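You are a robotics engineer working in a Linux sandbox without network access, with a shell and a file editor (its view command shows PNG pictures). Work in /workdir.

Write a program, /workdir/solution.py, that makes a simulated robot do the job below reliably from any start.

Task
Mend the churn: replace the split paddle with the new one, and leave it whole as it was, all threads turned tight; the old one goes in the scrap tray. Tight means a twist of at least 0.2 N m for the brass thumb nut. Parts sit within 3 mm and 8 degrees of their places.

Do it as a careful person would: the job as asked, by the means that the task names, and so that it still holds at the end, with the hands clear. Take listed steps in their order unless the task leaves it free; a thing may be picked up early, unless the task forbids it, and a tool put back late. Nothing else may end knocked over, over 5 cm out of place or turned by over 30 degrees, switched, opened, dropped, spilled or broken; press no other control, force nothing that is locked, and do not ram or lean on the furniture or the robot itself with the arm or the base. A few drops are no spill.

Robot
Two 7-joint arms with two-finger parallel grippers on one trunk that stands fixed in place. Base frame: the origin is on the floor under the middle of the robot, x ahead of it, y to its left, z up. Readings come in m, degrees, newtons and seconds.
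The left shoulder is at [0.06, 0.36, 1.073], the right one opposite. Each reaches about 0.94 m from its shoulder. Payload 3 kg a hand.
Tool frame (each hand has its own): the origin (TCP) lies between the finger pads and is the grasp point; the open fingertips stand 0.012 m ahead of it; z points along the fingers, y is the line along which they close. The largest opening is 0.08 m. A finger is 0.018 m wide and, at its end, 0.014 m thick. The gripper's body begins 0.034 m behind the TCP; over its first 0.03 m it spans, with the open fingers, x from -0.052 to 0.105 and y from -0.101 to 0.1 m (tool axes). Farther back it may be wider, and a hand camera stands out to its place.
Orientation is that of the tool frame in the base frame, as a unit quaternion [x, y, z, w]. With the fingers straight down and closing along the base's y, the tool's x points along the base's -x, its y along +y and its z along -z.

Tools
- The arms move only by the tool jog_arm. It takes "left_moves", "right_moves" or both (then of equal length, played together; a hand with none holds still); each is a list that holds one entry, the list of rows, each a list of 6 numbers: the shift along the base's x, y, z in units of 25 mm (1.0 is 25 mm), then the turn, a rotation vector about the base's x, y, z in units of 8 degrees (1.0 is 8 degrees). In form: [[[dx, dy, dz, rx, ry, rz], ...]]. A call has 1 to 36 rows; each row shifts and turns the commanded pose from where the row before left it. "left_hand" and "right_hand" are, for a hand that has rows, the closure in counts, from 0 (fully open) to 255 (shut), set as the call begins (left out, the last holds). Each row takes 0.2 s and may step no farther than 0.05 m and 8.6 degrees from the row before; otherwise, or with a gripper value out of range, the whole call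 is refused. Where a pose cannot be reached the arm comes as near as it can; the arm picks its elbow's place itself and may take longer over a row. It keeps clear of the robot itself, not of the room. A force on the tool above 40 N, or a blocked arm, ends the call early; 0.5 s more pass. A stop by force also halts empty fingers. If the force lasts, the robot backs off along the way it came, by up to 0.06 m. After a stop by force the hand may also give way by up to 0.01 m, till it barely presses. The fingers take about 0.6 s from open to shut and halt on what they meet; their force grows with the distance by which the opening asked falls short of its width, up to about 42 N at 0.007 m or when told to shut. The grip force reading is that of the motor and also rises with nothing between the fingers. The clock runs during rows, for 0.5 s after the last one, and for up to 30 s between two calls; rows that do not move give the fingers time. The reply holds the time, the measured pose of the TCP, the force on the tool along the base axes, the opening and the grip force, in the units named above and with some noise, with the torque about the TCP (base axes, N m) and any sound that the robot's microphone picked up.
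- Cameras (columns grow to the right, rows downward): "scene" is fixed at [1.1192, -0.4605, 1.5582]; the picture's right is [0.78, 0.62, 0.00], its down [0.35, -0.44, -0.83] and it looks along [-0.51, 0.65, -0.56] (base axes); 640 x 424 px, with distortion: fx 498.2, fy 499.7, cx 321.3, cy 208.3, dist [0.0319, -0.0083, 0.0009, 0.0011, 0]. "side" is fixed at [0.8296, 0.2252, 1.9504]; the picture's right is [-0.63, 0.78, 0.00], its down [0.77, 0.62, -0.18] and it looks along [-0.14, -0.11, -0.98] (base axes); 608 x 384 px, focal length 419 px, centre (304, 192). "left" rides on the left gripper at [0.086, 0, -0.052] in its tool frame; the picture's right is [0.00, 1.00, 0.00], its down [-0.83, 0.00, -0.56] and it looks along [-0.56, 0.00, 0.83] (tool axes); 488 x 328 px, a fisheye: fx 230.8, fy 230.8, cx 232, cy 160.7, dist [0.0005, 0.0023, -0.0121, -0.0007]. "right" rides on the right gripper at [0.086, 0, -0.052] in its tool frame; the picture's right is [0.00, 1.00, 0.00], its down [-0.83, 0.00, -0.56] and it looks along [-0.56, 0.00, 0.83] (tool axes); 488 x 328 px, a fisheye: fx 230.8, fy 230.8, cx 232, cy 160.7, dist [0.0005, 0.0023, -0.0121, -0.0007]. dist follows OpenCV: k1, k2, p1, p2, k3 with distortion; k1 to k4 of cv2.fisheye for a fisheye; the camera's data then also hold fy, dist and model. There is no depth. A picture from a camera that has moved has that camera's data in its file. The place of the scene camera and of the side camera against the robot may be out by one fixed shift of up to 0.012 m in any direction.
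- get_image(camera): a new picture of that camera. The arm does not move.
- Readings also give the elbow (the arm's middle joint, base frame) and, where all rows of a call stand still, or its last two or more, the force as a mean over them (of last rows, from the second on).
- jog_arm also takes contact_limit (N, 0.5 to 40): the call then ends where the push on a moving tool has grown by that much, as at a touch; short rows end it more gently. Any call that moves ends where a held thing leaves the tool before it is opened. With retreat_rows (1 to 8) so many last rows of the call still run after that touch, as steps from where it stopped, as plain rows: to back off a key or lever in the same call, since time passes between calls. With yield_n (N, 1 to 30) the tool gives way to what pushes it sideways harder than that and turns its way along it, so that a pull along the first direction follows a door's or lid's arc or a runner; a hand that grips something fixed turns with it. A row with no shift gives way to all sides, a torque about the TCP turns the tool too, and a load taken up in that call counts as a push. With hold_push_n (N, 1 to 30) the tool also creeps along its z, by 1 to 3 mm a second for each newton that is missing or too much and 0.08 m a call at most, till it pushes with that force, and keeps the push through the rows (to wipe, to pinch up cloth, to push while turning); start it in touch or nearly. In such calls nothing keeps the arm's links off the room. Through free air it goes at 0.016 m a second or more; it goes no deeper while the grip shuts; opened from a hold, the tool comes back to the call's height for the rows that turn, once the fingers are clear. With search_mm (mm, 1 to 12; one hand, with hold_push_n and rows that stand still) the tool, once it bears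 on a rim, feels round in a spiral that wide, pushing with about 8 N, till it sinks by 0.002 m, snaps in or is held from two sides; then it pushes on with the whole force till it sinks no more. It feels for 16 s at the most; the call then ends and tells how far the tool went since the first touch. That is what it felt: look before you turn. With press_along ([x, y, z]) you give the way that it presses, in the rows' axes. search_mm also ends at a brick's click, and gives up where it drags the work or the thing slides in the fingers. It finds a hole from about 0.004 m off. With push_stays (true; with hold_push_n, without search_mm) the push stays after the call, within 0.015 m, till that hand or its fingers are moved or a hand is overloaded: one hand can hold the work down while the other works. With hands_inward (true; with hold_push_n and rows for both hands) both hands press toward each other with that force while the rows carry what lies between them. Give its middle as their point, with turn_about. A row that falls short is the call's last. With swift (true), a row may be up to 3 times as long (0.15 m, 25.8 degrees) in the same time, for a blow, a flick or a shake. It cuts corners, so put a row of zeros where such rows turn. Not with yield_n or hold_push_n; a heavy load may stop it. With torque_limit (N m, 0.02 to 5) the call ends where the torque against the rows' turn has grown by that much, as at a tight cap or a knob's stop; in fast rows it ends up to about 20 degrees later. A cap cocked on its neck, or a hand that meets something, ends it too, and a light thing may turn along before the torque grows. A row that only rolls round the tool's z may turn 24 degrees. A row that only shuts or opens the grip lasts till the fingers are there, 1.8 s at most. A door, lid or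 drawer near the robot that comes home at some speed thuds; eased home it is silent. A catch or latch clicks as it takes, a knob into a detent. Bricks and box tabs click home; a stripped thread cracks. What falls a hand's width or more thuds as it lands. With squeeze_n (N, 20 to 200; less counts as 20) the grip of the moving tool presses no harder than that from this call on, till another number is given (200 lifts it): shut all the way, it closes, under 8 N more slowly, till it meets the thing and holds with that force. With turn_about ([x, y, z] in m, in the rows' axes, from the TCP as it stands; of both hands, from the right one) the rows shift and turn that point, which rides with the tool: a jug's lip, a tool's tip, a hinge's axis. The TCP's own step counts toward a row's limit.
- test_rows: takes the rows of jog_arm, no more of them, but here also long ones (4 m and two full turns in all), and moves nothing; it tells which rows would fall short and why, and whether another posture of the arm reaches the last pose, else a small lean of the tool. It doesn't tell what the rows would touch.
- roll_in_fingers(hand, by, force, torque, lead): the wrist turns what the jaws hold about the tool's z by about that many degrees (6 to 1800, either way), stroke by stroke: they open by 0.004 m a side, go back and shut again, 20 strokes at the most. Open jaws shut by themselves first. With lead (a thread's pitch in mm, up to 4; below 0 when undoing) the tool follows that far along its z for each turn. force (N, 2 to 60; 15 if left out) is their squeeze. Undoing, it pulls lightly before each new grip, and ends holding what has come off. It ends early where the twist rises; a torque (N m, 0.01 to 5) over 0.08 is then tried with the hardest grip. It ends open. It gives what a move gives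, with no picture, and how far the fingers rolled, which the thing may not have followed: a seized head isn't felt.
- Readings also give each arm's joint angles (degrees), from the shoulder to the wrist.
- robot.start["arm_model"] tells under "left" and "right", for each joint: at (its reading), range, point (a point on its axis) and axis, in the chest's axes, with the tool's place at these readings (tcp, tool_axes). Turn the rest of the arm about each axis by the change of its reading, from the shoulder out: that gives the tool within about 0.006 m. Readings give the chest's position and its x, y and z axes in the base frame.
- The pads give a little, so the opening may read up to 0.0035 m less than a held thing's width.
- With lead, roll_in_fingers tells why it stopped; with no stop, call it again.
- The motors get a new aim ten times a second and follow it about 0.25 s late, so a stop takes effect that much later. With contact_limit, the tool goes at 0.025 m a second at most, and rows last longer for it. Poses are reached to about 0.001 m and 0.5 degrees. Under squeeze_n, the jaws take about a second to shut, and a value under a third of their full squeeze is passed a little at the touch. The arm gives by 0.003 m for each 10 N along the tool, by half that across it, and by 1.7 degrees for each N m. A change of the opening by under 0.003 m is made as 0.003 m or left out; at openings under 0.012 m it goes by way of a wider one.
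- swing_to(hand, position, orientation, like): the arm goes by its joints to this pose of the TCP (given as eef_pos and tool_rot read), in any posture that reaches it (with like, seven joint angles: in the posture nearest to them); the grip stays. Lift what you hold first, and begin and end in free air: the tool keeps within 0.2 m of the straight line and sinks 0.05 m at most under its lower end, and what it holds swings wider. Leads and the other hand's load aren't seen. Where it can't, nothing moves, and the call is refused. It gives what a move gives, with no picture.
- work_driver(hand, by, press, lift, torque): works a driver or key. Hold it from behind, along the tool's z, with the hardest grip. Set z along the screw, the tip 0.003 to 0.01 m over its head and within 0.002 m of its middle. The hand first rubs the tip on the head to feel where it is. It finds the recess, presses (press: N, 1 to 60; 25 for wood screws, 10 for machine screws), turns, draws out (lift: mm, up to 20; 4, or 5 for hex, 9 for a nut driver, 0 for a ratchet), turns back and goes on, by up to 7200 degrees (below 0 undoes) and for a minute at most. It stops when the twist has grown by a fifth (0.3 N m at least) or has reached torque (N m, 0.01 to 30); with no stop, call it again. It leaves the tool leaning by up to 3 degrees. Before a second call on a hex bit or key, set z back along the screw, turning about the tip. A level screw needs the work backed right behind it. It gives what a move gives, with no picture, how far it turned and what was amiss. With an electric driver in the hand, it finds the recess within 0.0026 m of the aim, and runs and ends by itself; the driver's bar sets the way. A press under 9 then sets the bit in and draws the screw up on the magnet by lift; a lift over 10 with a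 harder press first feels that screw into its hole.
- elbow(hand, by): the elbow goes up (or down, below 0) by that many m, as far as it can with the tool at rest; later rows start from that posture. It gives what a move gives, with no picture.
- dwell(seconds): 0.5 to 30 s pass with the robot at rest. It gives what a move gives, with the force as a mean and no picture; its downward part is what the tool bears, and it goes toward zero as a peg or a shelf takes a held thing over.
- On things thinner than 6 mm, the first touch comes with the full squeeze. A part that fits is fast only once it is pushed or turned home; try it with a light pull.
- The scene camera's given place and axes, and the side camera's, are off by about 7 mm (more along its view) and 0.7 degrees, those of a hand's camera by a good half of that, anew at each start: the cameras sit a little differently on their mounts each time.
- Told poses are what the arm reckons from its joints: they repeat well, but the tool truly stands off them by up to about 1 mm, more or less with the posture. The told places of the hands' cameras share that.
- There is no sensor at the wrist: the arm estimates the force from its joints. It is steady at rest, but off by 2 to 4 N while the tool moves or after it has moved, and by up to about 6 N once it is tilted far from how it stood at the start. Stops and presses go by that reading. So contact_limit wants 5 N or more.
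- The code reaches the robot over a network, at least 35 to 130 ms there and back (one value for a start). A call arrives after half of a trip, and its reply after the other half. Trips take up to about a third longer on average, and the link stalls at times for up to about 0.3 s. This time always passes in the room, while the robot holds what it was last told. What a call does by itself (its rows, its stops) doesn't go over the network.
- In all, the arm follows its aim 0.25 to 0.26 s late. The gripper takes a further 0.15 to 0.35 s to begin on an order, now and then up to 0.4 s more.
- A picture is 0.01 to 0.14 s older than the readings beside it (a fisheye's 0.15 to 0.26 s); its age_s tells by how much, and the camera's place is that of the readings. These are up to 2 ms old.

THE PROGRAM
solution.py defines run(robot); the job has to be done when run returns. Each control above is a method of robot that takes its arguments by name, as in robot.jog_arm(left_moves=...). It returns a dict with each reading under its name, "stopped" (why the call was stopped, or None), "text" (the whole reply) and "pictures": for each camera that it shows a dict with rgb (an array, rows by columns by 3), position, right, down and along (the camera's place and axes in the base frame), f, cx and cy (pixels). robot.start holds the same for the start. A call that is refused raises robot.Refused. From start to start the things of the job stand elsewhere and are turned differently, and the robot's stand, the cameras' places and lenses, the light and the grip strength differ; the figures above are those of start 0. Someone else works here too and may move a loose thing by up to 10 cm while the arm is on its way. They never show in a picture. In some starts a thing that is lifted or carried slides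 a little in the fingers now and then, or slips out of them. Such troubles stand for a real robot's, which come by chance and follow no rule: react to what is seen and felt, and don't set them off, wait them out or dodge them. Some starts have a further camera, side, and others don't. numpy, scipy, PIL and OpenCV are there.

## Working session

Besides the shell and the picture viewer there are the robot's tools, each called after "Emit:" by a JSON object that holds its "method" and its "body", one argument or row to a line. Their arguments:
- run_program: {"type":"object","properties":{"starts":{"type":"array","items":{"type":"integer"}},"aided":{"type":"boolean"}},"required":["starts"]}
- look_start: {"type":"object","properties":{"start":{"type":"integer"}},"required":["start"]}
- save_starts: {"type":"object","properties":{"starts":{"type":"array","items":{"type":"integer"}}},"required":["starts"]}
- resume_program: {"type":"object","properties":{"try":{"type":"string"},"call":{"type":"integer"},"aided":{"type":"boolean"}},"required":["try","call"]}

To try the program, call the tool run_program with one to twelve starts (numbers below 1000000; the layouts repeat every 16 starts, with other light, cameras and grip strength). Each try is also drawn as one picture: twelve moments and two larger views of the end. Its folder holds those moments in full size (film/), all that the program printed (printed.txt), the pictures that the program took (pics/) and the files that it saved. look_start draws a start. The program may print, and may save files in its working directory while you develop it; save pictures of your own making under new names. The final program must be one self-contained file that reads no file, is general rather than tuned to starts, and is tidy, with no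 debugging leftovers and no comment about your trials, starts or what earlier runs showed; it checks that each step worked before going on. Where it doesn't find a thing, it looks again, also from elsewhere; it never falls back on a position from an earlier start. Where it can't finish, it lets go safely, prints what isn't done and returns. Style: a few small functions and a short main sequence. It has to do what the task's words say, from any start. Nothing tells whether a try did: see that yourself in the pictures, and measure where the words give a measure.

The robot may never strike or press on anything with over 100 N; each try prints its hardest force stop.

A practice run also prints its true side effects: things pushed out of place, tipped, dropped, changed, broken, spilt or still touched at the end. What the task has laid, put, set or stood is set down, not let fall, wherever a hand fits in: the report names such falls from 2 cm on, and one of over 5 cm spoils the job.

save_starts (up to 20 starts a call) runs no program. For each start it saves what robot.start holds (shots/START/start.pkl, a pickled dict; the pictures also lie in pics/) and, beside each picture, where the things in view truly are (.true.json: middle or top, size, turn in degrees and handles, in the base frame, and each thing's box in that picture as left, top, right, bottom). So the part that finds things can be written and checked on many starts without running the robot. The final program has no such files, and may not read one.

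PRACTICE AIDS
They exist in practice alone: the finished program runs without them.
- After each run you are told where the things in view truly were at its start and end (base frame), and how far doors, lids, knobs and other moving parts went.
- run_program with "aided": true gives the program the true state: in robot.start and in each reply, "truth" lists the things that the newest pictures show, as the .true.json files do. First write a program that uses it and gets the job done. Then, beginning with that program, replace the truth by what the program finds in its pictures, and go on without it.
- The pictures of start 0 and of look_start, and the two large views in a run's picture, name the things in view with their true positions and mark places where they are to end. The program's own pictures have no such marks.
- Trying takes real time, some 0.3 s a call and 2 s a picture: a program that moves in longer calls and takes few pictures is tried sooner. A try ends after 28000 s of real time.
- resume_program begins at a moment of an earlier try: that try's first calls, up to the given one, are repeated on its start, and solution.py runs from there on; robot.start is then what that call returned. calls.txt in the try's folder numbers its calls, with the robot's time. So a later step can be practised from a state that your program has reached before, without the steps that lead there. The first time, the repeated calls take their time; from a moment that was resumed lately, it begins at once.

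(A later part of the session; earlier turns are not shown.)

Emit:
{"method": "run_program", "body": {
  "starts": [0,1,2,3,4,5,9,24],
  "aided": true
}}

```text
start 0: the program ran to its end; ended at 177 s after 102 calls; force stops 0; side effects: none; picture: runs/013_start0/film.png
truly, at the start (base frame, m): new paddle middle [0.77, -0.102, 0.882], turned -137.0 degrees; brass thumb nut middle [0.73, 0.05, 1.017], turned -90.0 degrees; split paddle middle [0.73, 0.05, 0.986], turned -90.0 degrees; scrap tray top [0.826, 0.339, 0.864], turned -118.0 degrees
truly, at the end (base frame, m): new paddle middle [0.77, -0.102, 0.882], turned -137.0 degrees; brass thumb nut middle [0.695, 0.231, 0.869], turned 23.0 degrees; split paddle middle [0.694, 0.421, 0.882], turned -90.0 degrees; scrap tray top [0.826, 0.339, 0.864], turned -118.0 degrees
truly, parts that move: keeper tray slides from 0 (shut) to 270 (open) mm: 0.1 at the start, 0.1 to 0.1 on the way, 0.1 at the end; ripening tomato tray slides from 0 (shut) to 270 (open) mm: 0 at the start, 0 to 0 on the way, 0 at the end; pippin tray slides from 0 (shut) to 270 (open) mm: 0 at the start, 0 to 0 on the way, 0 at the end; pearmain tray slides from 0 (shut) to 270 (open) mm: 0 at the start, 0 to 0 on the way, 0 at the end
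#77 Stopped: the hand cannot bring the split paddle to its place. Not done: scrap old paddle, fit new paddle, seat nut, tighten nut
robot time 176.6

start 1: the program ran to its end; ended at 414 s after 230 calls; force stops 0; side effects: none; picture: runs/013_start1/film.png
truly, at the start (base frame, m): new paddle middle [0.755, 0.025, 0.882], turned -69.0 degrees; brass thumb nut middle [0.73, 0.15, 1.017], turned -90.0 degrees; split paddle middle [0.73, 0.15, 0.986], turned -90.0 degrees; scrap tray top [0.784, 0.35, 0.864], turned -79.0 degrees; scrap tray middle [0.784, 0.35, 0.871], turned -79.0 degrees
truly, at the end (base frame, m): new paddle middle [0.73, 0.15, 0.986], turned -180.0 degrees; brass thumb nut middle [0.73, 0.15, 1.017], turned 13.0 degrees; split paddle middle [0.784, 0.35, 0.886], turned -79.0 degrees; scrap tray top [0.784, 0.35, 0.864], turned -79.0 degrees
truly, parts that move: ripening tomato tray slides from 0 (shut) to 270 (open) mm: 0 at the start, 0 to 0 on the way, 0 at the end; keeper tray slides from 0 (shut) to 270 (open) mm: 0.1 at the start, 0.1 to 0.1 on the way, 0.1 at the end; pippin tray slides from 0 (shut) to 270 (open) mm: 0 at the start, 0 to 0 on the way, 0 at the end; pearmain tray slides from 0 (shut) to 270 (open) mm: 0 at the start, 0 to 0 on the way, 0 at the end; winter lemon tray slides from 0 (shut) to 270 (open) mm: 0 at the start, 0 to 0 on the way, 0 at the end; early quince tray slides from 0 (shut) to 270 (open) mm: 0 at the start, 0 to 0 on the way, 0 at the end
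#227 Stopped: the thumb nut does not turn tight. Not done: tighten nut
robot time 414.0

start 2: the program ran to its end; ended at 423 s after 238 calls; force stops 0; side effects: none; picture: runs/013_start2/film.png
truly, at the start (base frame, m): new paddle middle [0.733, -0.116, 0.882], turned -20.0 degrees; brass thumb nut middle [0.68, 0.05, 1.017], turned -90.0 degrees; split paddle middle [0.68, 0.05, 0.986], turned -90.0 degrees; scrap tray top [0.814, 0.224, 0.864], turned -108.0 degrees
truly, at the end (base frame, m): new paddle middle [0.68, 0.05, 0.986], turned -91.0 degrees; brass thumb nut middle [0.68, 0.05, 1.017], turned 28.0 degrees; split paddle middle [0.816, 0.223, 0.886], turned -77.0 degrees; scrap tray top [0.814, 0.224, 0.864], turned -108.0 degrees
truly, parts that move: ripening tomato tray slides from 0 (shut) to 270 (open) mm: 0 at the start, 0 to 0 on the way, 0 at the end; keeper tray slides from 0 (shut) to 270 (open) mm: 0.1 at the start, 0.1 to 0.1 on the way, 0.1 at the end; pippin tray slides from 0 (shut) to 270 (open) mm: 0 at the start, 0 to 0 on the way, 0 at the end; pearmain tray slides from 0 (shut) to 270 (open) mm: 0 at the start, 0 to 0 on the way, 0 at the end; produce scale pan slides from -1 (shut) to 14 (open) mm: 0 at the start, 0 to 0 on the way, 0 at the end; winter lemon tray slides from 0 (shut) to 270 (open) mm: 0 at the start, 0 to 0 on the way, 0 at the end; early quince tray slides from 0 (shut) to 270 (open) mm: 0 at the start, 0 to 0 on the way, 0 at the end
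#235 Stopped: the thumb nut does not turn tight. Not done: tighten nut
robot time 423.2

start 3: the program ran to its end; ended at 138 s after 80 calls; force stops 0; side effects: none; picture: runs/013_start3/film.png
truly, at the start (base frame, m): new paddle middle [0.813, 0.051, 0.882], turned 109.0 degrees; brass thumb nut middle [0.68, 0.15, 1.017], turned -90.0 degrees; split paddle middle [0.68, 0.15, 0.986], turned -90.0 degrees; scrap tray top [0.761, 0.354, 0.864], turned -58.0 degrees
truly, at the end (base frame, m): new paddle middle [0.813, 0.051, 0.882], turned 109.0 degrees; brass thumb nut middle [0.661, 0.487, 0.869], turned 7.0 degrees; split paddle middle [0.764, 0.353, 0.886], turned -88.0 degrees; scrap tray top [0.761, 0.354, 0.864], turned -58.0 degrees
truly, parts that move: ripening tomato tray slides from 0 (shut) to 270 (open) mm: 0 at the start, 0 to 0 on the way, 0 at the end; keeper tray slides from 0 (shut) to 270 (open) mm: 0.1 at the start, 0.1 to 0.1 on the way, 0.1 at the end; pippin tray slides from 0 (shut) to 270 (open) mm: 0 at the start, 0 to 0 on the way, 0 at the end; pearmain tray slides from 0 (shut) to 270 (open) mm: 0 at the start, 0 to 0 on the way, 0 at the end
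#77 Stopped: neither hand gets at the new paddle. Not done: fit new paddle, seat nut, tighten nut
robot time 137.9

start 4: the program ran to its end; ended at 167 s after 96 calls; force stops 0; side effects: dasher split is still touched; picture: runs/013_start4/film.png
truly, at the start (base frame, m): new paddle middle [0.802, -0.18, 0.882], turned 114.0 degrees; brass thumb nut middle [0.68, 0.05, 1.017], turned -90.0 degrees; split paddle middle [0.68, 0.05, 0.986], turned -90.0 degrees; scrap tray top [0.697, 0.249, 0.864], turned -93.0 degrees
truly, at the end (base frame, m): new paddle middle [0.802, -0.18, 0.882], turned 114.0 degrees; brass thumb nut middle [0.675, 0.418, 0.869], turned 30.0 degrees; split paddle middle [0.673, 0.418, 0.926], turned -89.0 degrees; scrap tray top [0.697, 0.249, 0.864], turned -93.0 degrees; scrap tray middle [0.697, 0.249, 0.871], turned -93.0 degrees; keeper tray middle [0.785, 0.27, 0.723], slid to 0.0001 (shut 0.0, open 0.27); leaflet middle [0.55, 0.701, 0.873], turned 180.0 degrees; pippin tray middle [0.785, 0.27, 0.614], slid to 0.0 (shut 0.0, open 0.27)
truly, parts that move: ripening tomato tray slides from 0 (shut) to 270 (open) mm: 0 at the start, 0 to 0 on the way, 0 at the end; keeper tray slides from 0 (shut) to 270 (open) mm: 0.1 at the start, 0.1 to 0.1 on the way, 0.1 at the end; pippin tray slides from 0 (shut) to 270 (open) mm: 0 at the start, 0 to 0 on the way, 0 at the end; pearmain tray slides from 0 (shut) to 270 (open) mm: 0 at the start, 0 to 0 on the way, 0 at the end
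#76 Stopped: the hand cannot bring the split paddle to its place. Not done: scrap old paddle, fit new paddle, seat nut, tighten nut
#96 The hands are not clear: the split paddle does not go down to its place
robot time 166.5

start 5: the program ran to its end; ended at 419 s after 231 calls; force stops 0; side effects: none; picture: runs/013_start5/film.png
truly, at the start (base frame, m): new paddle middle [0.67, -0.081, 0.882], turned 50.0 degrees; brass thumb nut middle [0.68, 0.05, 1.017], turned -90.0 degrees; split paddle middle [0.68, 0.05, 0.986], turned -90.0 degrees; scrap tray top [0.761, 0.342, 0.864], turned -101.0 degrees; scrap tray middle [0.761, 0.342, 0.871], turned -101.0 degrees
truly, at the end (base frame, m): new paddle middle [0.68, 0.05, 0.986], turned 0.0 degrees; brass thumb nut middle [0.68, 0.05, 1.017], turned 77.0 degrees; split paddle middle [0.761, 0.342, 0.886], turned -101.0 degrees; scrap tray top [0.761, 0.342, 0.864], turned -101.0 degrees
truly, parts that move: ripening tomato tray slides from 0 (shut) to 270 (open) mm: 0 at the start, 0 to 0 on the way, 0 at the end; keeper tray slides from 0 (shut) to 270 (open) mm: 0.1 at the start, 0.1 to 0.1 on the way, 0.1 at the end; pippin tray slides from 0 (shut) to 270 (open) mm: 0 at the start, 0 to 0 on the way, 0 at the end; pearmain tray slides from 0 (shut) to 270 (open) mm: 0 at the start, 0 to 0 on the way, 0 at the end; winter lemon tray slides from 0 (shut) to 270 (open) mm: 0 at the start, 0 to 0 on the way, 0 at the end; early quince tray slides from 0 (shut) to 270 (open) mm: 0 at the start, 0 to 0 on the way, 0 at the end
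#228 Stopped: the thumb nut does not turn tight. Not done: tighten nut
robot time 418.8

start 9: the program ran to its end; ended at 450 s after 259 calls; force stops 0; side effects: none; picture: runs/013_start9/film.png
truly, at the start (base frame, m): new paddle middle [0.851, -0.03, 0.882], turned -10.0 degrees; brass thumb nut middle [0.68, 0.05, 1.017], turned -90.0 degrees; split paddle middle [0.68, 0.05, 0.986], turned -90.0 degrees; scrap tray top [0.746, 0.23, 0.864], turned -96.0 degrees; scrap tray middle [0.746, 0.23, 0.871], turned -96.0 degrees
truly, at the end (base frame, m): new paddle middle [0.68, 0.05, 0.986], turned -90.0 degrees; brass thumb nut middle [0.68, 0.05, 1.017], turned 23.0 degrees; split paddle middle [0.748, 0.229, 0.886], turned -97.0 degrees; scrap tray top [0.746, 0.23, 0.864], turned -96.0 degrees
truly, parts that move: ripening tomato tray slides from 0 (shut) to 270 (open) mm: 0 at the start, 0 to 0 on the way, 0 at the end; keeper tray slides from 0 (shut) to 270 (open) mm: 0.1 at the start, 0.1 to 0.1 on the way, 0.1 at the end; pippin tray slides from 0 (shut) to 270 (open) mm: 0 at the start, 0 to 0 on the way, 0 at the end; pearmain tray slides from 0 (shut) to 270 (open) mm: 0 at the start, 0 to 0 on the way, 0 at the end; winter lemon tray slides from 0 (shut) to 270 (open) mm: 0 at the start, 0 to 0 on the way, 0 at the end; produce scale pan slides from -1 (shut) to 14 (open) mm: 0 at the start, 0 to 0 on the way, 0 at the end; early quince tray slides from 0 (shut) to 270 (open) mm: 0 at the start, 0 to 0 on the way, 0 at the end
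#256 Stopped: the thumb nut does not turn tight. Not done: tighten nut
robot time 449.8

start 24: the program ran to its end; ended at 423 s after 231 calls; force stops 0; side effects: none; picture: runs/013_start24/film.png
truly, at the start (base frame, m): new paddle middle [0.775, 0.135, 0.882], turned -154.0 degrees; brass thumb nut middle [0.63, 0.2, 1.017], turned -90.0 degrees; split paddle middle [0.63, 0.2, 0.986], turned -90.0 degrees; scrap tray top [0.65, 0.384, 0.864], turned -80.0 degrees
truly, at the end (base frame, m): new paddle middle [0.63, 0.2, 0.986], turned 0.0 degrees; brass thumb nut middle [0.63, 0.2, 1.017], turned 13.0 degrees; split paddle middle [0.651, 0.384, 0.886], turned -79.0 degrees; scrap tray top [0.65, 0.384, 0.864], turned -80.0 degrees; scrap tray middle [0.65, 0.384, 0.871], turned -80.0 degrees
truly, parts that move: ripening tomato tray slides from 0 (shut) to 270 (open) mm: 0 at the start, 0 to 0 on the way, 0 at the end; keeper tray slides from 0 (shut) to 270 (open) mm: 0.1 at the start, 0.1 to 0.1 on the way, 0.1 at the end; winter lemon tray slides from 0 (shut) to 270 (open) mm: 0 at the start, 0 to 0 on the way, 0 at the end; early quince tray slides from 0 (shut) to 270 (open) mm: 0 at the start, 0 to 0 on the way, 0 at the end; pippin tray slides from 0 (shut) to 270 (open) mm: 0 at the start, 0 to 0 on the way, 0 at the end; pearmain tray slides from 0 (shut) to 270 (open) mm: 0 at the start, 0 to 0 on the way, 0 at the end; produce scale pan slides from -1 (shut) to 14 (open) mm: 0 at the start, 0 to 0 on the way, 0 at the end
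#228 Stopped: the thumb nut does not turn tight. Not done: tighten nut
robot time 422.7
```

```bash
cd /workdir; grep -v '^      | *$' runs/013_start1/log.txt | cut -c1-230 | sed -n '1,30p;75,175p' | sed 's/left_hand/h/; s/right_hand/h/'
```

```text
===== calibrate
#1 t4.0 R jog_ n14 d[-62.5,-369.5,-25.2,0.0,-0.1,0.0] {} -> [419.6,-420.6,1249.8,0.0,0.0,0.0] F[1.4,0.7,-0.3] T[-0.05,0.3,0.02] w0.0799 q7 1.7 
   places {} mount [1.9, 0.7, -1.6, -0.2, -0.1, 0.0]
===== survey
      find churn: [728.2, 149.1, 860.1, -0.1, 0.0, 0.0] support 0.73 cpu 0.6
      find_near churn: [728.2, 149.1, 860.2, -0.1, 0.0, 0.0] support 0.73 cpu 0.1
      find_near churn: [729.3, 148.3, 859.2, 89.4, 0.0, 0.0] support 0.60 cpu 0.1
      find_near churn: [727.8, 149.4, 860.6, 179.7, 0.0, 0.0] support 0.67 cpu 0.1
      find_near churn: [729.6, 148.2, 859.0, -90.2, 0.0, 0.0] support 0.63 cpu 0.1
      find scrap tray: [785.1, 348.5, 857.9, 101.2, 0.0, 0.0] support 0.81 cpu 0.6
      find new paddle: [753.4, 23.3, 859.2, 21.2, 0.0, 0.0] support 0.74 cpu 0.6
#2 t10.3 L jog_ n12 d[196.5,-183.1,-157.5,0.0,-0.1,0.0] {'h': 108} -> [727.6,149.7,1064.7,0.0,0.1,0.0] F[0.8,0.7,-0.1] T[0.17,0.2,0.04] w0.0461 q7 21.2 
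#3 t10.3 L get_ n0 d[0.0,0.0,0.0,0.0,0.0,0.0] {'camera': 'left'} -> [727.6,149.7,1064.7,0.0,0.1,0.0] F[0.8,0.7,-0.1] T[0.17,0.2,0.04] w0.0461 q7 21.2 
      truth {'new paddle': ([0.755, 0.025, 0.882], -69.0, 0), 'thumb nut': ([0.73, 0.15, 1.017], -90.0, 0), 'split paddle': ([0.73, 0.15, 0.986], -90.0, 0), 'scrap tray': ([0.784, 0.35, 0.871], -79.0, 0)}
      find_near churn: [728.9, 149.6, 860.0, -0.1, 0.0, 0.0] support 0.84 cpu 0.1
#4 t12.7 L jog_ n8 d[0.0,0.0,0.0,0.0,0.0,-170.0] {} -> [727.3,149.2,1064.7,-170.7,0.1,0.1] F[-0.4,-0.3,1.0] T[0.19,0.0,0.1] w0.0461 q7 -142.3 
#5 t13.5 L jog_ n1 d[0.0,0.0,0.0,0.0,0.0,0.0] {} -> [727.5,149.5,1064.6,-170.2,-0.0,0.1] F[0.0,-0.5,1.1] T[0.19,0.08,0.09] w0.0461 q7 -141.8 
#6 t13.5 L get_ n0 d[0.0,0.0,0.0,0.0,0.0,0.0] {'camera': 'left'} -> [727.5,149.5,1064.6,-170.2,-0.0,0.1] F[0.0,-0.5,1.1] T[0.19,0.08,0.09] w0.0461 q7 -141.8 
      truth {'new paddle': ([0.755, 0.025, 0.882], -69.0, 0), 'thumb nut': ([0.73, 0.15, 1.017], -90.0, 0), 'split paddle': ([0.73, 0.15, 0.986], -90.0, 0), 'scrap tray': ([0.784, 0.35, 0.871], -79.0, 0)}
   places {'churn': [729.2, 149.8, 860.0, -0.1, 0.0, 0.0], 'scrap tray': [785.1, 348.5, 857.9, 101.2, 0.0, 0.0], 'split paddle': [729.2, 149.8, 964.0, -0.1, 0.0, 0.0], 'new paddle': [753.4, 23.3, 859.2, 21.2, 0.0, 0.0], 'thumb nut
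===== undo_nut
#7 t14.5 L jog_ n2 d[0.0,0.0,0.0,0.0,0.0,-39.4] {} -> [727.6,149.4,1064.5,150.2,0.1,-0.0] F[-0.6,0.2,-0.4] T[0.14,-0.11,-0.02] w0.0461 q7 -178.8 
#8 t15.3 L jog_ n1 d[1.0,0.6,-15.2,-0.0,0.0,0.0] {} -> [728.1,150.0,1050.3,150.6,0.1,-0.0] F[1.0,0.4,-0.5] T[0.13,0.24,0.0] w0.0461 q7 -178.1 
#9 t16.1 L jog_ n1 d[0.8,-0.2,-0.9,0.0,0.1,0.0] {} -> [729.1,149.6,1049.1,150.6,0.1,-0.0] F[1.2,0.3,-0.3] T[0.07,0.27,-0.07] w0.0461 q7 -178.1 
#10 t17.8 L jog_ n6 d[0.0,0.0,-25.1,0.0,0.0,0.0] {'contact_limit': 8} -> [729.7,150.2,1023.0,150.6,0.1,-0.0] F[0.0,-0.6,1.1] T[0.08,0.15,-0.01] w0.0461 q7 -177.5 
#11 t18.6 L jog_ n1 d[-0.8,0.2,1.0,-0.0,-0.1,-0.0] {} -> [728.9,150.5,1024.0,150.6,0.1,-0.0] F[0.5,-0.5,1.1] T[0.05,0.26,0.06] w0.0461 q7 -177.5 
#12 t19.8 L jog_ n1 d[0.0,0.0,0.0,0.0,0.0,0.0] {'squeeze_n': 200,'h': 255} -> [728.6,150.5,1024.8,150.6,0.2,-0.1] F[1.4,0.0,1.3] T[-0.03,0.41,-0.09] w0.0274 q7 -177.5 
#13 t23.1 L jog_ n13 d[0.0,0.0,1.0,-0.0,0.0,294.0] {} -> [730.1,150.9,1025.6,84.8,-0.2,0.1] F[0.7,0.0,0.0] T[0.3,0.0,-0.11] w0.0266 q7 101.4 
#14 t24.2 L jog_ n5 d[0.0,0.0,20.0,0.0,-0.0,0.0] {'contact_limit': 8} -> [730.1,150.9,1025.7,84.6,-0.2,0.2] F[2.0,1.2,0.0] T[0.32,0.05,-0.12] w0.0266 q7 101.2 STOP stopped in row 3 (left hand): the force on the tool changed by as 
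#15 t25.4 L jog_ n1 d[0.0,0.0,0.0,0.0,0.0,0.0] {'h': 134} -> [729.4,150.3,1026.1,84.6,-0.2,0.2] F[-0.8,-0.1,0.4] T[0.21,0.06,-0.11] w0.0377 q7 101.3 
#60 t98.3 L jog_ n1 d[0.0,0.0,0.0,0.0,0.0,0.0] {'squeeze_n': 200,'h': 255} -> [729.4,150.1,1031.5,149.7,0.3,0.1] F[1.9,1.1,1.0] T[0.16,0.11,-0.02] w0.0269 q7 -181.8 
#61 t101.4 L jog_ n13 d[0.0,0.0,1.0,-0.0,0.0,294.0] {} -> [729.6,149.8,1032.4,84.3,-0.0,-0.2] F[2.1,1.1,-0.4] T[0.34,0.01,0.06] w0.0266 q7 99.1 
#62 t103.0 L jog_ n5 d[0.0,0.0,20.0,0.0,-0.0,0.0] {'contact_limit': 8} -> [728.6,149.2,1053.1,84.0,-0.0,-0.2] F[0.1,0.5,-0.7] T[0.11,0.17,0.05] w0.0266 q7 99.1 
   places {'churn': [729.2, 149.8, 860.0, -0.1, 0.0, 0.0], 'scrap tray': [785.1, 348.5, 857.9, 101.2, 0.0, 0.0], 'split paddle': [729.2, 149.8, 964.0, -0.1, 0.0, 0.0], 'new paddle': [753.4, 23.3, 859.2, 21.2, 0.0, 0.0], 'thumb nut
===== park_nut
#63 t107.6 L jog_ n20 d[-37.0,355.4,-146.1,-0.0,0.0,-84.6] {} -> [691.4,504.7,906.4,-0.3,0.1,0.1] F[-0.1,-0.5,-1.2] T[0.32,0.01,0.1] w0.0266 q7 -16.3 
#64 t107.6 L get_ n0 d[0.0,0.0,0.0,0.0,0.0,0.0] {'camera': 'left'} -> [691.4,504.7,906.4,-0.3,0.1,0.1] F[-0.1,-0.5,-1.2] T[0.32,0.01,0.1] w0.0266 q7 -16.3 
      truth {'new paddle': ([0.755, 0.025, 0.882], -69.0, 0), 'thumb nut': ([0.691, 0.505, 0.899], 13.0, 0), 'split paddle': ([0.73, 0.15, 0.986], -90.0, 0), 'scrap tray': ([0.784, 0.35, 0.871], -79.0, 0)}
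      find_in_hand thumb nut: [690.8, 504.8, 890.8, -0.8, -0.3, 0.2] support 0.87 cpu 0.2
#65 t108.7 L jog_ n1 d[0.7,-0.1,-0.4,-0.1,0.4,0.5] {} -> [692.0,504.2,906.3,-0.3,0.5,-0.3] F[-0.6,-0.2,-0.6] T[0.28,-0.01,0.13] w0.0266 q7 -16.5 
#66 t109.4 L jog_ n1 d[0.7,0.6,-0.5,0.2,-0.0,0.6] {} -> [692.6,505.1,906.2,0.6,0.8,0.0] F[-0.7,0.3,0.6] T[0.18,-0.04,0.23] w0.0266 q7 -15.4 
#67 t110.2 L jog_ n1 d[0.3,-0.0,-0.4,-0.1,-0.3,-0.0] {} -> [692.6,505.0,905.8,0.6,0.1,0.1] F[0.5,0.6,0.8] T[0.06,0.07,0.2] w0.0266 q7 -15.5 
#68 t112.3 L jog_ n7 d[0.0,0.0,-32.2,0.0,0.0,0.0] {'contact_limit': 8} -> [693.2,505.5,876.4,0.6,0.0,0.0] F[-2.5,-0.6,5.2] T[0.15,0.12,0.09] w0.0266 q7 -15.9 
#69 t113.9 L jog_ n1 d[0.0,0.0,0.0,0.0,0.0,0.0] {'h': 108} -> [693.2,505.6,876.5,0.6,0.1,0.1] F[-0.7,-0.5,0.5] T[0.19,0.07,0.08] w0.0456 q7 -15.8 
#70 t115.0 L jog_ n3 d[0.0,0.0,45.0,0.0,0.0,0.0] {} -> [692.8,504.9,917.8,0.6,0.1,0.1] F[1.0,-0.5,-1.2] T[0.24,0.2,0.05] w0.0456 q7 -15.3 
#71 t115.0 L get_ n0 d[0.0,0.0,0.0,0.0,0.0,0.0] {'camera': 'left'} -> [692.8,504.9,917.8,0.6,0.1,0.1] F[1.0,-0.5,-1.2] T[0.24,0.2,0.05] w0.0456 q7 -15.3 
      truth {'new paddle': ([0.755, 0.025, 0.882], -69.0, 0), 'thumb nut': ([0.693, 0.506, 0.869], 14.0, 0), 'split paddle': ([0.73, 0.15, 0.986], -90.0, 0), 'scrap tray': ([0.784, 0.35, 0.871], -79.0, 0)}
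      find_near thumb nut: [693.0, 505.6, 859.6, 0.0, 0.0, 0.0] support 0.80 cpu 0.2
   places {'churn': [729.2, 149.8, 860.0, -0.1, 0.0, 0.0], 'scrap tray': [785.1, 348.5, 857.9, 101.2, 0.0, 0.0], 'split paddle': [729.2, 149.8, 964.0, -0.1, 0.0, 0.0], 'new paddle': [753.4, 23.3, 859.2, 21.2, 0.0, 0.0], 'thumb nut
===== scrap_old_paddle
#72 t119.7 L jog_ n19 d[4.3,-355.9,123.6,0.1,-0.1,-1.2] {'h': 108} -> [697.4,148.6,1042.1,-0.6,0.1,0.3] F[-0.2,0.1,0.4] T[0.21,0.04,-0.02] w0.0456 q7 18.7 
#73 t119.7 L get_ n0 d[0.0,0.0,0.0,0.0,0.0,0.0] {'camera': 'left'} -> [697.4,148.6,1042.1,-0.6,0.1,0.3] F[-0.2,0.1,0.4] T[0.21,0.04,-0.02] w0.0456 q7 18.7 
      truth {'new paddle': ([0.755, 0.025, 0.882], -69.0, 0), 'thumb nut': ([0.693, 0.506, 0.869], 14.0, 0), 'split paddle': ([0.73, 0.15, 0.986], -90.0, 0), 'scrap tray': ([0.784, 0.35, 0.871], -79.0, 0)}
      find_near split paddle: [730.8, 149.9, 963.4, -0.1, 0.0, 0.0] support 0.86 cpu 0.2
#74 t120.7 L jog_ n1 d[1.6,0.2,-0.6,0.0,0.0,0.0] {} -> [699.4,149.1,1040.7,-0.6,0.1,0.3] F[-0.4,-0.9,0.5] T[0.37,0.05,-0.03] w0.0456 q7 18.6 
#75 t123.2 L jog_ n10 d[0.0,0.0,-45.3,0.0,0.0,0.0] {'contact_limit': 8} -> [699.1,148.4,996.0,-0.6,0.1,0.3] F[1.1,-0.8,0.9] T[0.28,0.09,0.15] w0.0456 q7 18.8 
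#76 t124.8 L jog_ n1 d[0.0,0.0,0.0,0.0,0.0,0.0] {'squeeze_n': 200,'h': 255} -> [699.3,149.7,996.1,-0.5,0.0,0.3] F[1.5,1.4,1.0] T[0.14,0.23,0.26] w0.006 q7 18.9 
#77 t128.2 L jog_ n14 d[0.0,0.0,70.0,0.0,0.0,0.0] {'contact_limit': 15} -> [698.9,148.7,1065.6,-0.6,0.1,0.3] F[-0.4,0.2,-1.1] T[0.23,-0.03,-0.08] w0.006 q7 18.6 
#78 t131.3 L jog_ n13 d[54.9,192.5,-126.2,0.0,-0.0,11.4] {} -> [753.7,341.6,939.9,10.8,0.3,0.1] F[0.5,-0.3,-0.3] T[0.31,0.1,0.14] w0.006 q7 11.2 
#79 t131.3 L get_ n0 d[0.0,0.0,0.0,0.0,0.0,0.0] {'camera': 'left'} -> [753.7,341.6,939.9,10.8,0.3,0.1] F[0.5,-0.3,-0.3] T[0.31,0.1,0.14] w0.006 q7 11.2 
      truth {'new paddle': ([0.755, 0.025, 0.882], -69.0, 0), 'thumb nut': ([0.693, 0.506, 0.869], 14.0, 0), 'split paddle': ([0.784, 0.348, 0.93], -79.0, 0), 'scrap tray': ([0.784, 0.35, 0.871], -79.0, 0)}
      find_in_hand split paddle: [784.2, 347.7, 908.1, 10.9, -0.0, 0.4] support 0.76 cpu 0.1
      find_near scrap tray: [784.0, 349.6, 858.7, 101.2, 0.0, 0.0] support 0.77 cpu 0.1
#80 t132.4 L jog_ n1 d[-1.1,1.1,0.7,-0.3,0.3,-0.2] {} -> [752.8,342.5,940.3,10.3,0.6,-0.2] F[-0.3,-0.8,-1.0] T[0.29,-0.05,0.12] w0.006 q7 10.4 
#81 t133.1 L jog_ n1 d[0.5,0.8,-0.5,0.0,-0.2,0.5] {} -> [753.3,342.7,939.9,10.9,0.5,-0.1] F[-0.9,-0.2,-0.4] T[0.12,-0.01,0.05] w0.006 q7 11.0 
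#82 t133.9 L jog_ n1 d[0.2,0.6,-0.3,-0.1,-0.1,0.1] {} -> [753.5,343.7,939.8,10.9,0.2,-0.4] F[-1.0,-0.5,-0.8] T[0.12,-0.08,0.14] w0.006 q7 10.7 
#83 t136.8 L jog_ n10 d[0.0,0.0,-47.3,-0.0,0.0,-0.0] {'contact_limit': 8} -> [753.6,344.1,896.0,10.9,0.0,-0.3] F[0.0,0.0,1.7] T[0.19,0.05,0.06] w0.006 q7 10.7 STOP stopped in row 10 (left hand): the force on the tool changed by as
#84 t138.2 L jog_ n1 d[0.0,0.0,0.0,0.0,0.0,0.0] {'h': 108} -> [753.6,344.1,896.0,10.9,0.0,-0.3] F[-0.1,-0.2,1.6] T[0.19,0.02,0.06] w0.0461 q7 10.7 
#85 t139.4 L jog_ n3 d[0.0,0.0,45.0,-0.0,0.0,0.0] {} -> [753.2,344.0,941.2,10.9,0.0,-0.2] F[1.1,-0.4,-0.5] T[0.08,0.17,0.12] w0.0461 q7 10.9 
#86 t139.4 L get_ n0 d[0.0,0.0,0.0,0.0,0.0,0.0] {'camera': 'left'} -> [753.2,344.0,941.2,10.9,0.0,-0.2] F[1.1,-0.4,-0.5] T[0.08,0.17,0.12] w0.0461 q7 10.9 
      truth {'new paddle': ([0.755, 0.025, 0.882], -69.0, 0), 'thumb nut': ([0.693, 0.506, 0.869], 14.0, 0), 'split paddle': ([0.784, 0.35, 0.886], -79.0, 0), 'scrap tray': ([0.784, 0.35, 0.871], -79.0, 0)}
      find_near split paddle: [784.2, 349.9, 863.1, 10.9, 0.0, 0.0] support 0.72 cpu 0.1
   places {'churn': [729.2, 149.8, 860.0, -0.1, 0.0, 0.0], 'scrap tray': [784.0, 349.6, 858.7, 101.2, 0.0, 0.0], 'split paddle': [784.2, 349.9, 863.1, 10.9, 0.0, 0.0], 'new paddle': [753.4, 23.3, 859.2, 21.2, 0.0, 0.0], 'thumb nut
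===== fit_new_paddle
#87 t143.7 L jog_ n17 d[-333.6,75.9,309.0,0.3,-0.0,-10.9] {} -> [420.0,419.7,1250.6,0.1,0.2,0.1] F[0.6,-0.1,-0.7] T[0.23,0.11,0.12] w0.0461 q7 -5.3 
#88 t149.5 R jog_ n23 d[344.6,414.4,-313.8,14.8,-10.1,111.2] {'h': 108} -> [763.9,-5.5,936.5,111.1,-21.1,-0.0] F[0.2,-0.2,-1.1] T[0.05,-0.03,0.02] w0.0461 q7 -99.3 
#89 t149.5 R get_ n0 d[0.0,0.0,0.0,0.0,0.0,0.0] {'camera': 'right'} -> [763.9,-5.5,936.5,111.1,-21.1,-0.0] F[0.2,-0.2,-1.1] T[0.05,-0.03,0.02] w0.0461 q7 -99.3 
      truth {'new paddle': ([0.755, 0.025, 0.882], -69.0, 0), 'thumb nut': ([0.693, 0.506, 0.869], 14.0, 0), 'split paddle': ([0.784, 0.35, 0.886], -79.0, 0), 'scrap tray': ([0.784, 0.35, 0.871], -79.0, 0)}
      find_near new paddle: [754.8, 25.8, 859.2, 20.3, 0.0, 0.0] support 0.87 cpu 0.1
#90 t150.5 R jog_ n1 d[0.9,2.3,-0.0,-0.0,-0.0,-0.9] {} -> [764.2,-2.8,936.8,110.3,-21.1,-0.1] F[0.3,1.0,-0.7] T[-0.08,0.07,-0.01] w0.0461 q7 -98.3 
#91 t151.2 R jog_ n1 d[0.9,-0.3,-0.4,-0.1,0.0,0.0] {} -> [765.7,-3.7,936.0,110.4,-21.1,-0.1] F[0.6,0.3,-1.3] T[-0.02,0.13,0.02] w0.0461 q7 -98.3 
#92 t153.6 R jog_ n9 d[0.0,0.0,-44.8,0.0,0.0,0.0] {'contact_limit': 8} -> [765.3,-3.2,891.2,110.4,-21.1,-0.1] F[0.7,-0.5,-1.1] T[0.06,0.12,0.06] w0.0461 q7 -99.7 
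#93 t155.0 R jog_ n1 d[0.0,0.0,0.0,0.0,0.0,0.0] {'squeeze_n': 200,'h': 255} -> [766.0,-3.4,891.3,110.4,-21.1,-0.1] F[1.0,-1.4,-0.9] T[0.12,0.17,0.01] w0.006 q7 -99.7 
#94 t157.6 R jog_ n10 d[0.0,0.0,45.0,0.0,0.0,0.0] {'contact_limit': 15} -> [766.1,-3.6,936.7,110.4,-21.1,-0.1] F[-0.4,0.4,-1.3] T[-0.02,0.09,-0.02] w0.006 q7 -97.9 
#95 t162.5 R jog_ n22 d[-68.3,153.4,130.1,0.0,-0.1,-110.5] {} -> [696.9,150.0,1066.1,0.2,-20.7,0.1] F[-0.3,-1.2,-2.1] T[0.18,-0.04,-0.07] w0.006 q7 33.5 
#96 t162.5 R get_ n0 d[0.0,0.0,0.0,0.0,0.0,0.0] {'camera': 'right'} -> [696.9,150.0,1066.1,0.2,-20.7,0.1] F[-0.3,-1.2,-2.1] T[0.18,-0.04,-0.07] w0.006 q7 33.5 
      truth {'new paddle': ([0.727, 0.15, 1.057], -180.0, 0), 'thumb nut': ([0.693, 0.506, 0.869], 14.0, 0), 'split paddle': ([0.784, 0.35, 0.886], -79.0, 0), 'scrap tray': ([0.784, 0.35, 0.871], -79.0, 0)}
      find_in_hand new paddle: [727.6, 150.0, 1034.8, -90.1, 0.2, -0.3] support 0.86 cpu 0.1
      find_near churn: [729.4, 149.5, 860.1, -0.4, 0.0, 0.0] support 0.80 cpu 0.1
#97 t163.6 R jog_ n1 d[0.3,-0.2,-0.6,-0.1,0.0,0.1] {} -> [697.0,149.9,1066.2,0.2,-20.7,0.1] F[-0.1,-1.3,-2.2] T[0.19,-0.03,-0.06] w0.006 q7 33.5 
#98 t164.4 R jog_ n1 d[1.1,-0.2,-0.6,-0.1,-0.2,-0.2] {} -> [698.8,149.2,1065.0,-0.2,-21.2,-0.2] F[1.3,-1.1,-0.9] T[0.09,0.03,-0.06] w0.006 q7 34.1 
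#99 t165.2 R jog_ n1 d[-0.2,0.3,0.2,0.1,0.2,0.2] {} -> [698.6,149.4,1064.9,-0.2,-21.2,-0.2] F[1.2,-1.0,-0.9] T[0.08,0.03,-0.06] w0.006 q7 34.1 
#100 t168.7 R jog_ n15 d[0.0,0.0,-71.6,0.0,0.0,0.0] {'contact_limit': 8} -> [699.1,149.9,995.2,0.3,-21.0,0.1] F[4.0,1.0,2.1] T[-0.01,-0.06,0.06] w0.006 q7 33.7 
#101 t170.3 R jog_ n1 d[0.0,0.0,0.0,0.0,0.0,0.0] {'h': 108} -> [699.1,149.9,995.2,0.2,-20.9,0.1] F[0.4,-0.8,-1.1] T[0.05,-0.03,0.02] w0.0461 q7 33.8 
#102 t171.5 R jog_ n3 d[0.0,0.0,45.0,0.0,0.0,0.0] {} -> [698.4,149.9,1038.3,0.2,-20.9,0.1] F[-0.2,0.2,-2.3] T[-0.07,-0.05,-0.13] w0.0461 q7 33.9 
#103 t171.5 R get_ n0 d[0.0,0.0,0.0,0.0,0.0,0.0] {'camera': 'right'} -> [698.4,149.9,1038.3,0.2,-20.9,0.1] F[-0.2,0.2,-2.3] T[-0.07,-0.05,-0.13] w0.0461 q7 33.9 
      truth {'new paddle': ([0.73, 0.15, 0.986], -180.0, 0), 'thumb nut': ([0.693, 0.506, 0.869], 14.0, 0), 'split paddle': ([0.784, 0.35, 0.886], -79.0, 0), 'scrap tray': ([0.784, 0.35, 0.871], -79.0, 0)}
      find_near new paddle: [729.0, 150.5, 964.2, -90.1, 0.0, 0.0] support 0.83 cpu 0.1
   places {'churn': [729.2, 149.8, 860.0, -0.1, 0.0, 0.0], 'scrap tray': [784.0, 349.6, 858.7, 101.2, 0.0, 0.0], 'split paddle': [784.2, 349.9, 863.1, 10.9, 0.0, 0.0], 'new paddle': [729.0, 150.5, 964.2, -90.1, 0.0, 0.0], 'thumb n
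===== seat_nut
#104 t176.9 R jog_ n23 d[-279.4,-569.8,211.6,0.2,21.0,0.0] {} -> [419.1,-420.5,1248.8,0.2,-0.1,0.2] F[-0.5,0.0,-1.4] T[-0.01,0.05,0.03] w0.0461 q7 23.8 
#105 t181.1 L jog_ n18 d[273.0,85.6,-329.4,0.0,0.0,0.0] {'h': 108} -> [692.9,506.0,920.5,0.1,0.2,0.1] F[1.1,0.3,-0.3] T[0.16,0.1,0.02] w0.0461 q7 -16.6 
#106 t181.1 L get_ n0 d[0.0,0.0,0.0,0.0,0.0,0.0] {'camera': 'left'} -> [692.9,506.0,920.5,0.1,0.2,0.1] F[1.1,0.3,-0.3] T[0.16,0.1,0.02] w0.0461 q7 -16.6 
      truth {'new paddle': ([0.73, 0.15, 0.986], -180.0, 0), 'thumb nut': ([0.693, 0.506, 0.869], 14.0, 0), 'split paddle': ([0.784, 0.35, 0.886], -79.0, 0), 'scrap tray': ([0.784, 0.35, 0.871], -79.0, 0)}
      find_near thumb nut: [693.2, 505.2, 859.9, 0.0, 0.0, 0.0] support 0.86 cpu 0.2
#107 t182.1 L jog_ n1 d[0.2,-0.4,0.3,0.0,0.0,0.0] {} -> [693.7,505.2,921.1,0.1,0.2,0.2] F[0.3,-0.1,0.4] T[0.18,0.03,0.06] w0.0461 q7 -16.5 
#108 t184.7 L jog_ n10 d[0.0,0.0,-45.2,0.0,0.0,0.0] {'contact_limit': 8} -> [693.0,505.5,876.3,0.1,0.2,0.2] F[0.4,0.3,0.2] T[0.0,0.11,0.02] w0.0461 q7 -17.1 
#109 t186.4 L jog_ n1 d[0.0,0.0,0.0,0.0,0.0,0.0] {'squeeze_n': 200,'h': 255} -> [693.0,505.6,876.4,0.1,0.2,0.2] F[0.5,0.4,0.3] T[-0.01,0.11,0.02] w0.0266 q7 -17.1 
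#110 t188.9 L jog_ n10 d[0.0,0.0,45.0,0.0,0.0,0.0] {'contact_limit': 15} -> [692.7,505.5,921.2,0.1,0.2,0.2] F[0.5,0.1,-1.8] T[0.31,-0.04,0.0] w0.0266 q7 -16.5 
#111 t193.1 L jog_ n18 d[36.0,-355.4,130.8,0.0,0.0,-0.1] {} -> [729.2,149.5,1052.5,0.1,0.2,0.2] F[0.7,-0.6,0.6] T[0.2,0.14,-0.09] w0.0266 q7 17.6 
#112 t193.1 L get_ n0 d[0.0,0.0,0.0,0.0,0.0,0.0] {'camera': 'left'} -> [729.2,149.5,1052.5,0.1,0.2,0.2] F[0.7,-0.6,0.6] T[0.2,0.14,-0.09] w0.0266 q7 17.6 
      truth {'new paddle': ([0.73, 0.15, 0.986], -180.0, 0), 'thumb nut': ([0.729, 0.15, 1.045], 14.0, 0), 'split paddle': ([0.784, 0.35, 0.886], -79.0, 0), 'scrap tray': ([0.784, 0.35, 0.871], -79.0, 0)}
      find_in_hand thumb nut: [728.5, 149.7, 1037.2, -0.5, -0.6, 0.4] support 0.92 cpu 0.2
#113 t194.1 L jog_ n1 d[0.9,-0.1,-0.7,-0.2,0.8,0.6] {} -> [730.6,150.3,1052.0,0.6,0.9,0.0] F[0.6,-0.8,0.2] T[0.34,0.12,0.07] w0.0266 q7 17.8 
#114 t194.9 L jog_ n1 d[-0.4,-0.4,-0.9,-0.1,-0.1,-0.1] {} -> [729.9,149.4,1050.7,0.6,0.9,0.1] F[0.9,-0.8,0.0] T[0.37,0.12,0.02] w0.0266 q7 17.9 
#115 t196.7 L jog_ n5 d[0.0,0.0,-22.0,0.0,0.0,-0.0] {'contact_limit': 8} -> [730.2,149.8,1031.8,0.6,0.8,0.1] F[1.2,0.4,2.4] T[0.28,0.14,0.07] w0.0266 q7 17.9 STOP stopped in row 5 (left hand): the force on the tool changed by as m
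#116 t197.9 L jog_ n1 d[0.0,0.0,0.0,0.0,0.0,0.0] {'h': 108} -> [730.2,149.8,1031.8,0.6,0.8,0.1] F[1.3,0.0,2.1] T[0.3,0.15,0.04] w0.0456 q7 17.9 
#117 t199.0 L jog_ n3 d[0.0,0.0,45.0,0.0,-0.0,-0.0] {} -> [730.3,149.5,1076.2,0.6,1.0,-0.3] F[-0.2,0.2,0.7] T[0.21,0.14,0.25] w0.0456 q7 17.7 
#118 t199.0 L get_ n0 d[0.0,0.0,0.0,0.0,0.0,0.0] {'camera': 'left'} -> [730.3,149.5,1076.2,0.6,1.0,-0.3] F[-0.2,0.2,0.7] T[0.21,0.14,0.25] w0.0456 q7 17.7 
      truth {'new paddle': ([0.73, 0.15, 0.986], -180.0, 0), 'thumb nut': ([0.73, 0.15, 1.024], 15.0, 0), 'split paddle': ([0.784, 0.35, 0.886], -79.0, 0), 'scrap tray': ([0.784, 0.35, 0.871], -79.0, 0)}
      find_near thumb nut: [729.9, 149.8, 1014.6, -0.1, 0.0, 0.0] support 0.89 cpu 0.2
   places {'churn': [729.2, 149.8, 860.0, -0.1, 0.0, 0.0], 'scrap tray': [784.0, 349.6, 858.7, 101.2, 0.0, 0.0], 'split paddle': [784.2, 349.9, 863.1, 10.9, 0.0, 0.0], 'new paddle': [729.0, 150.5, 964.2, -90.1, 0.0, 0.0], 'thumb n
===== tighten_nut
#119 t200.2 L jog_ n2 d[-1.0,-0.0,-0.3,-0.1,-0.8,-0.6] {'h': 108} -> [729.1,149.4,1076.9,-0.2,0.2,-0.5] F[0.2,-0.3,0.8] T[0.36,0.13,0.15] w0.0456 q7 17.0 
#120 t201.6 L jog_ n4 d[0.0,0.0,0.0,0.0,0.0,84.6] {} -> [729.1,150.3,1077.2,84.6,0.1,-0.5] F[0.3,0.2,-0.1] T[0.21,0.01,0.06] w0.0456 q7 99.0 
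#121 t202.6 L jog_ n2 d[0.0,0.0,-20.0,0.0,0.0,-0.0] {} -> [728.9,150.0,1057.0,84.4,0.2,-0.6] F[0.6,-0.4,-0.2] T[0.17,-0.05,0.1] w0.0456 q7 98.7 
#122 t204.4 L jog_ n6 d[0.0,0.0,-25.5,0.0,0.0,0.0] {'contact_limit': 8} -> [729.2,149.8,1030.6,84.4,0.2,-0.6] F[0.7,-0.2,-0.1] T[0.26,0.0,0.08] w0.0456 q7 98.5 
#123 t205.2 L jog_ n1 d[0.0,0.0,0.5,0.0,0.0,0.0] {} -> [729.2,149.9,1030.8,84.4,0.2,-0.6] F[0.8,-0.2,-0.2] T[0.27,0.01,0.07] w0.0456 q7 98.5 
#124 t207.2 L jog_ n1 d[0.0,0.0,0.0,0.0,0.0,0.0] {'squeeze_n': 20,'h': 255} -> [729.7,149.8,1030.9,84.5,0.2,-0.6] F[3.1,1.3,-0.6] T[0.27,0.07,0.09] w0.0274 q7 98.6 
#125 t208.0 L jog_ n1 d[0.0,0.0,-1.0,0.0,0.0,0.0] {} -> [729.7,149.8,1030.9,84.5,0.2,-0.6] F[2.8,1.3,-0.6] T[0.27,0.07,0.11] w0.0274 q7 98.6 
#126 t211.1 L jog_ n13 d[-0.0,0.0,-1.0,0.0,-0.0,-294.0] {'torque_limit': 0.3} -> [729.6,150.0,1029.8,149.9,0.2,-0.5] F[2.7,1.3,2.2] T[0.21,0.15,0.09] w0.0271 q7 -181.9 
```

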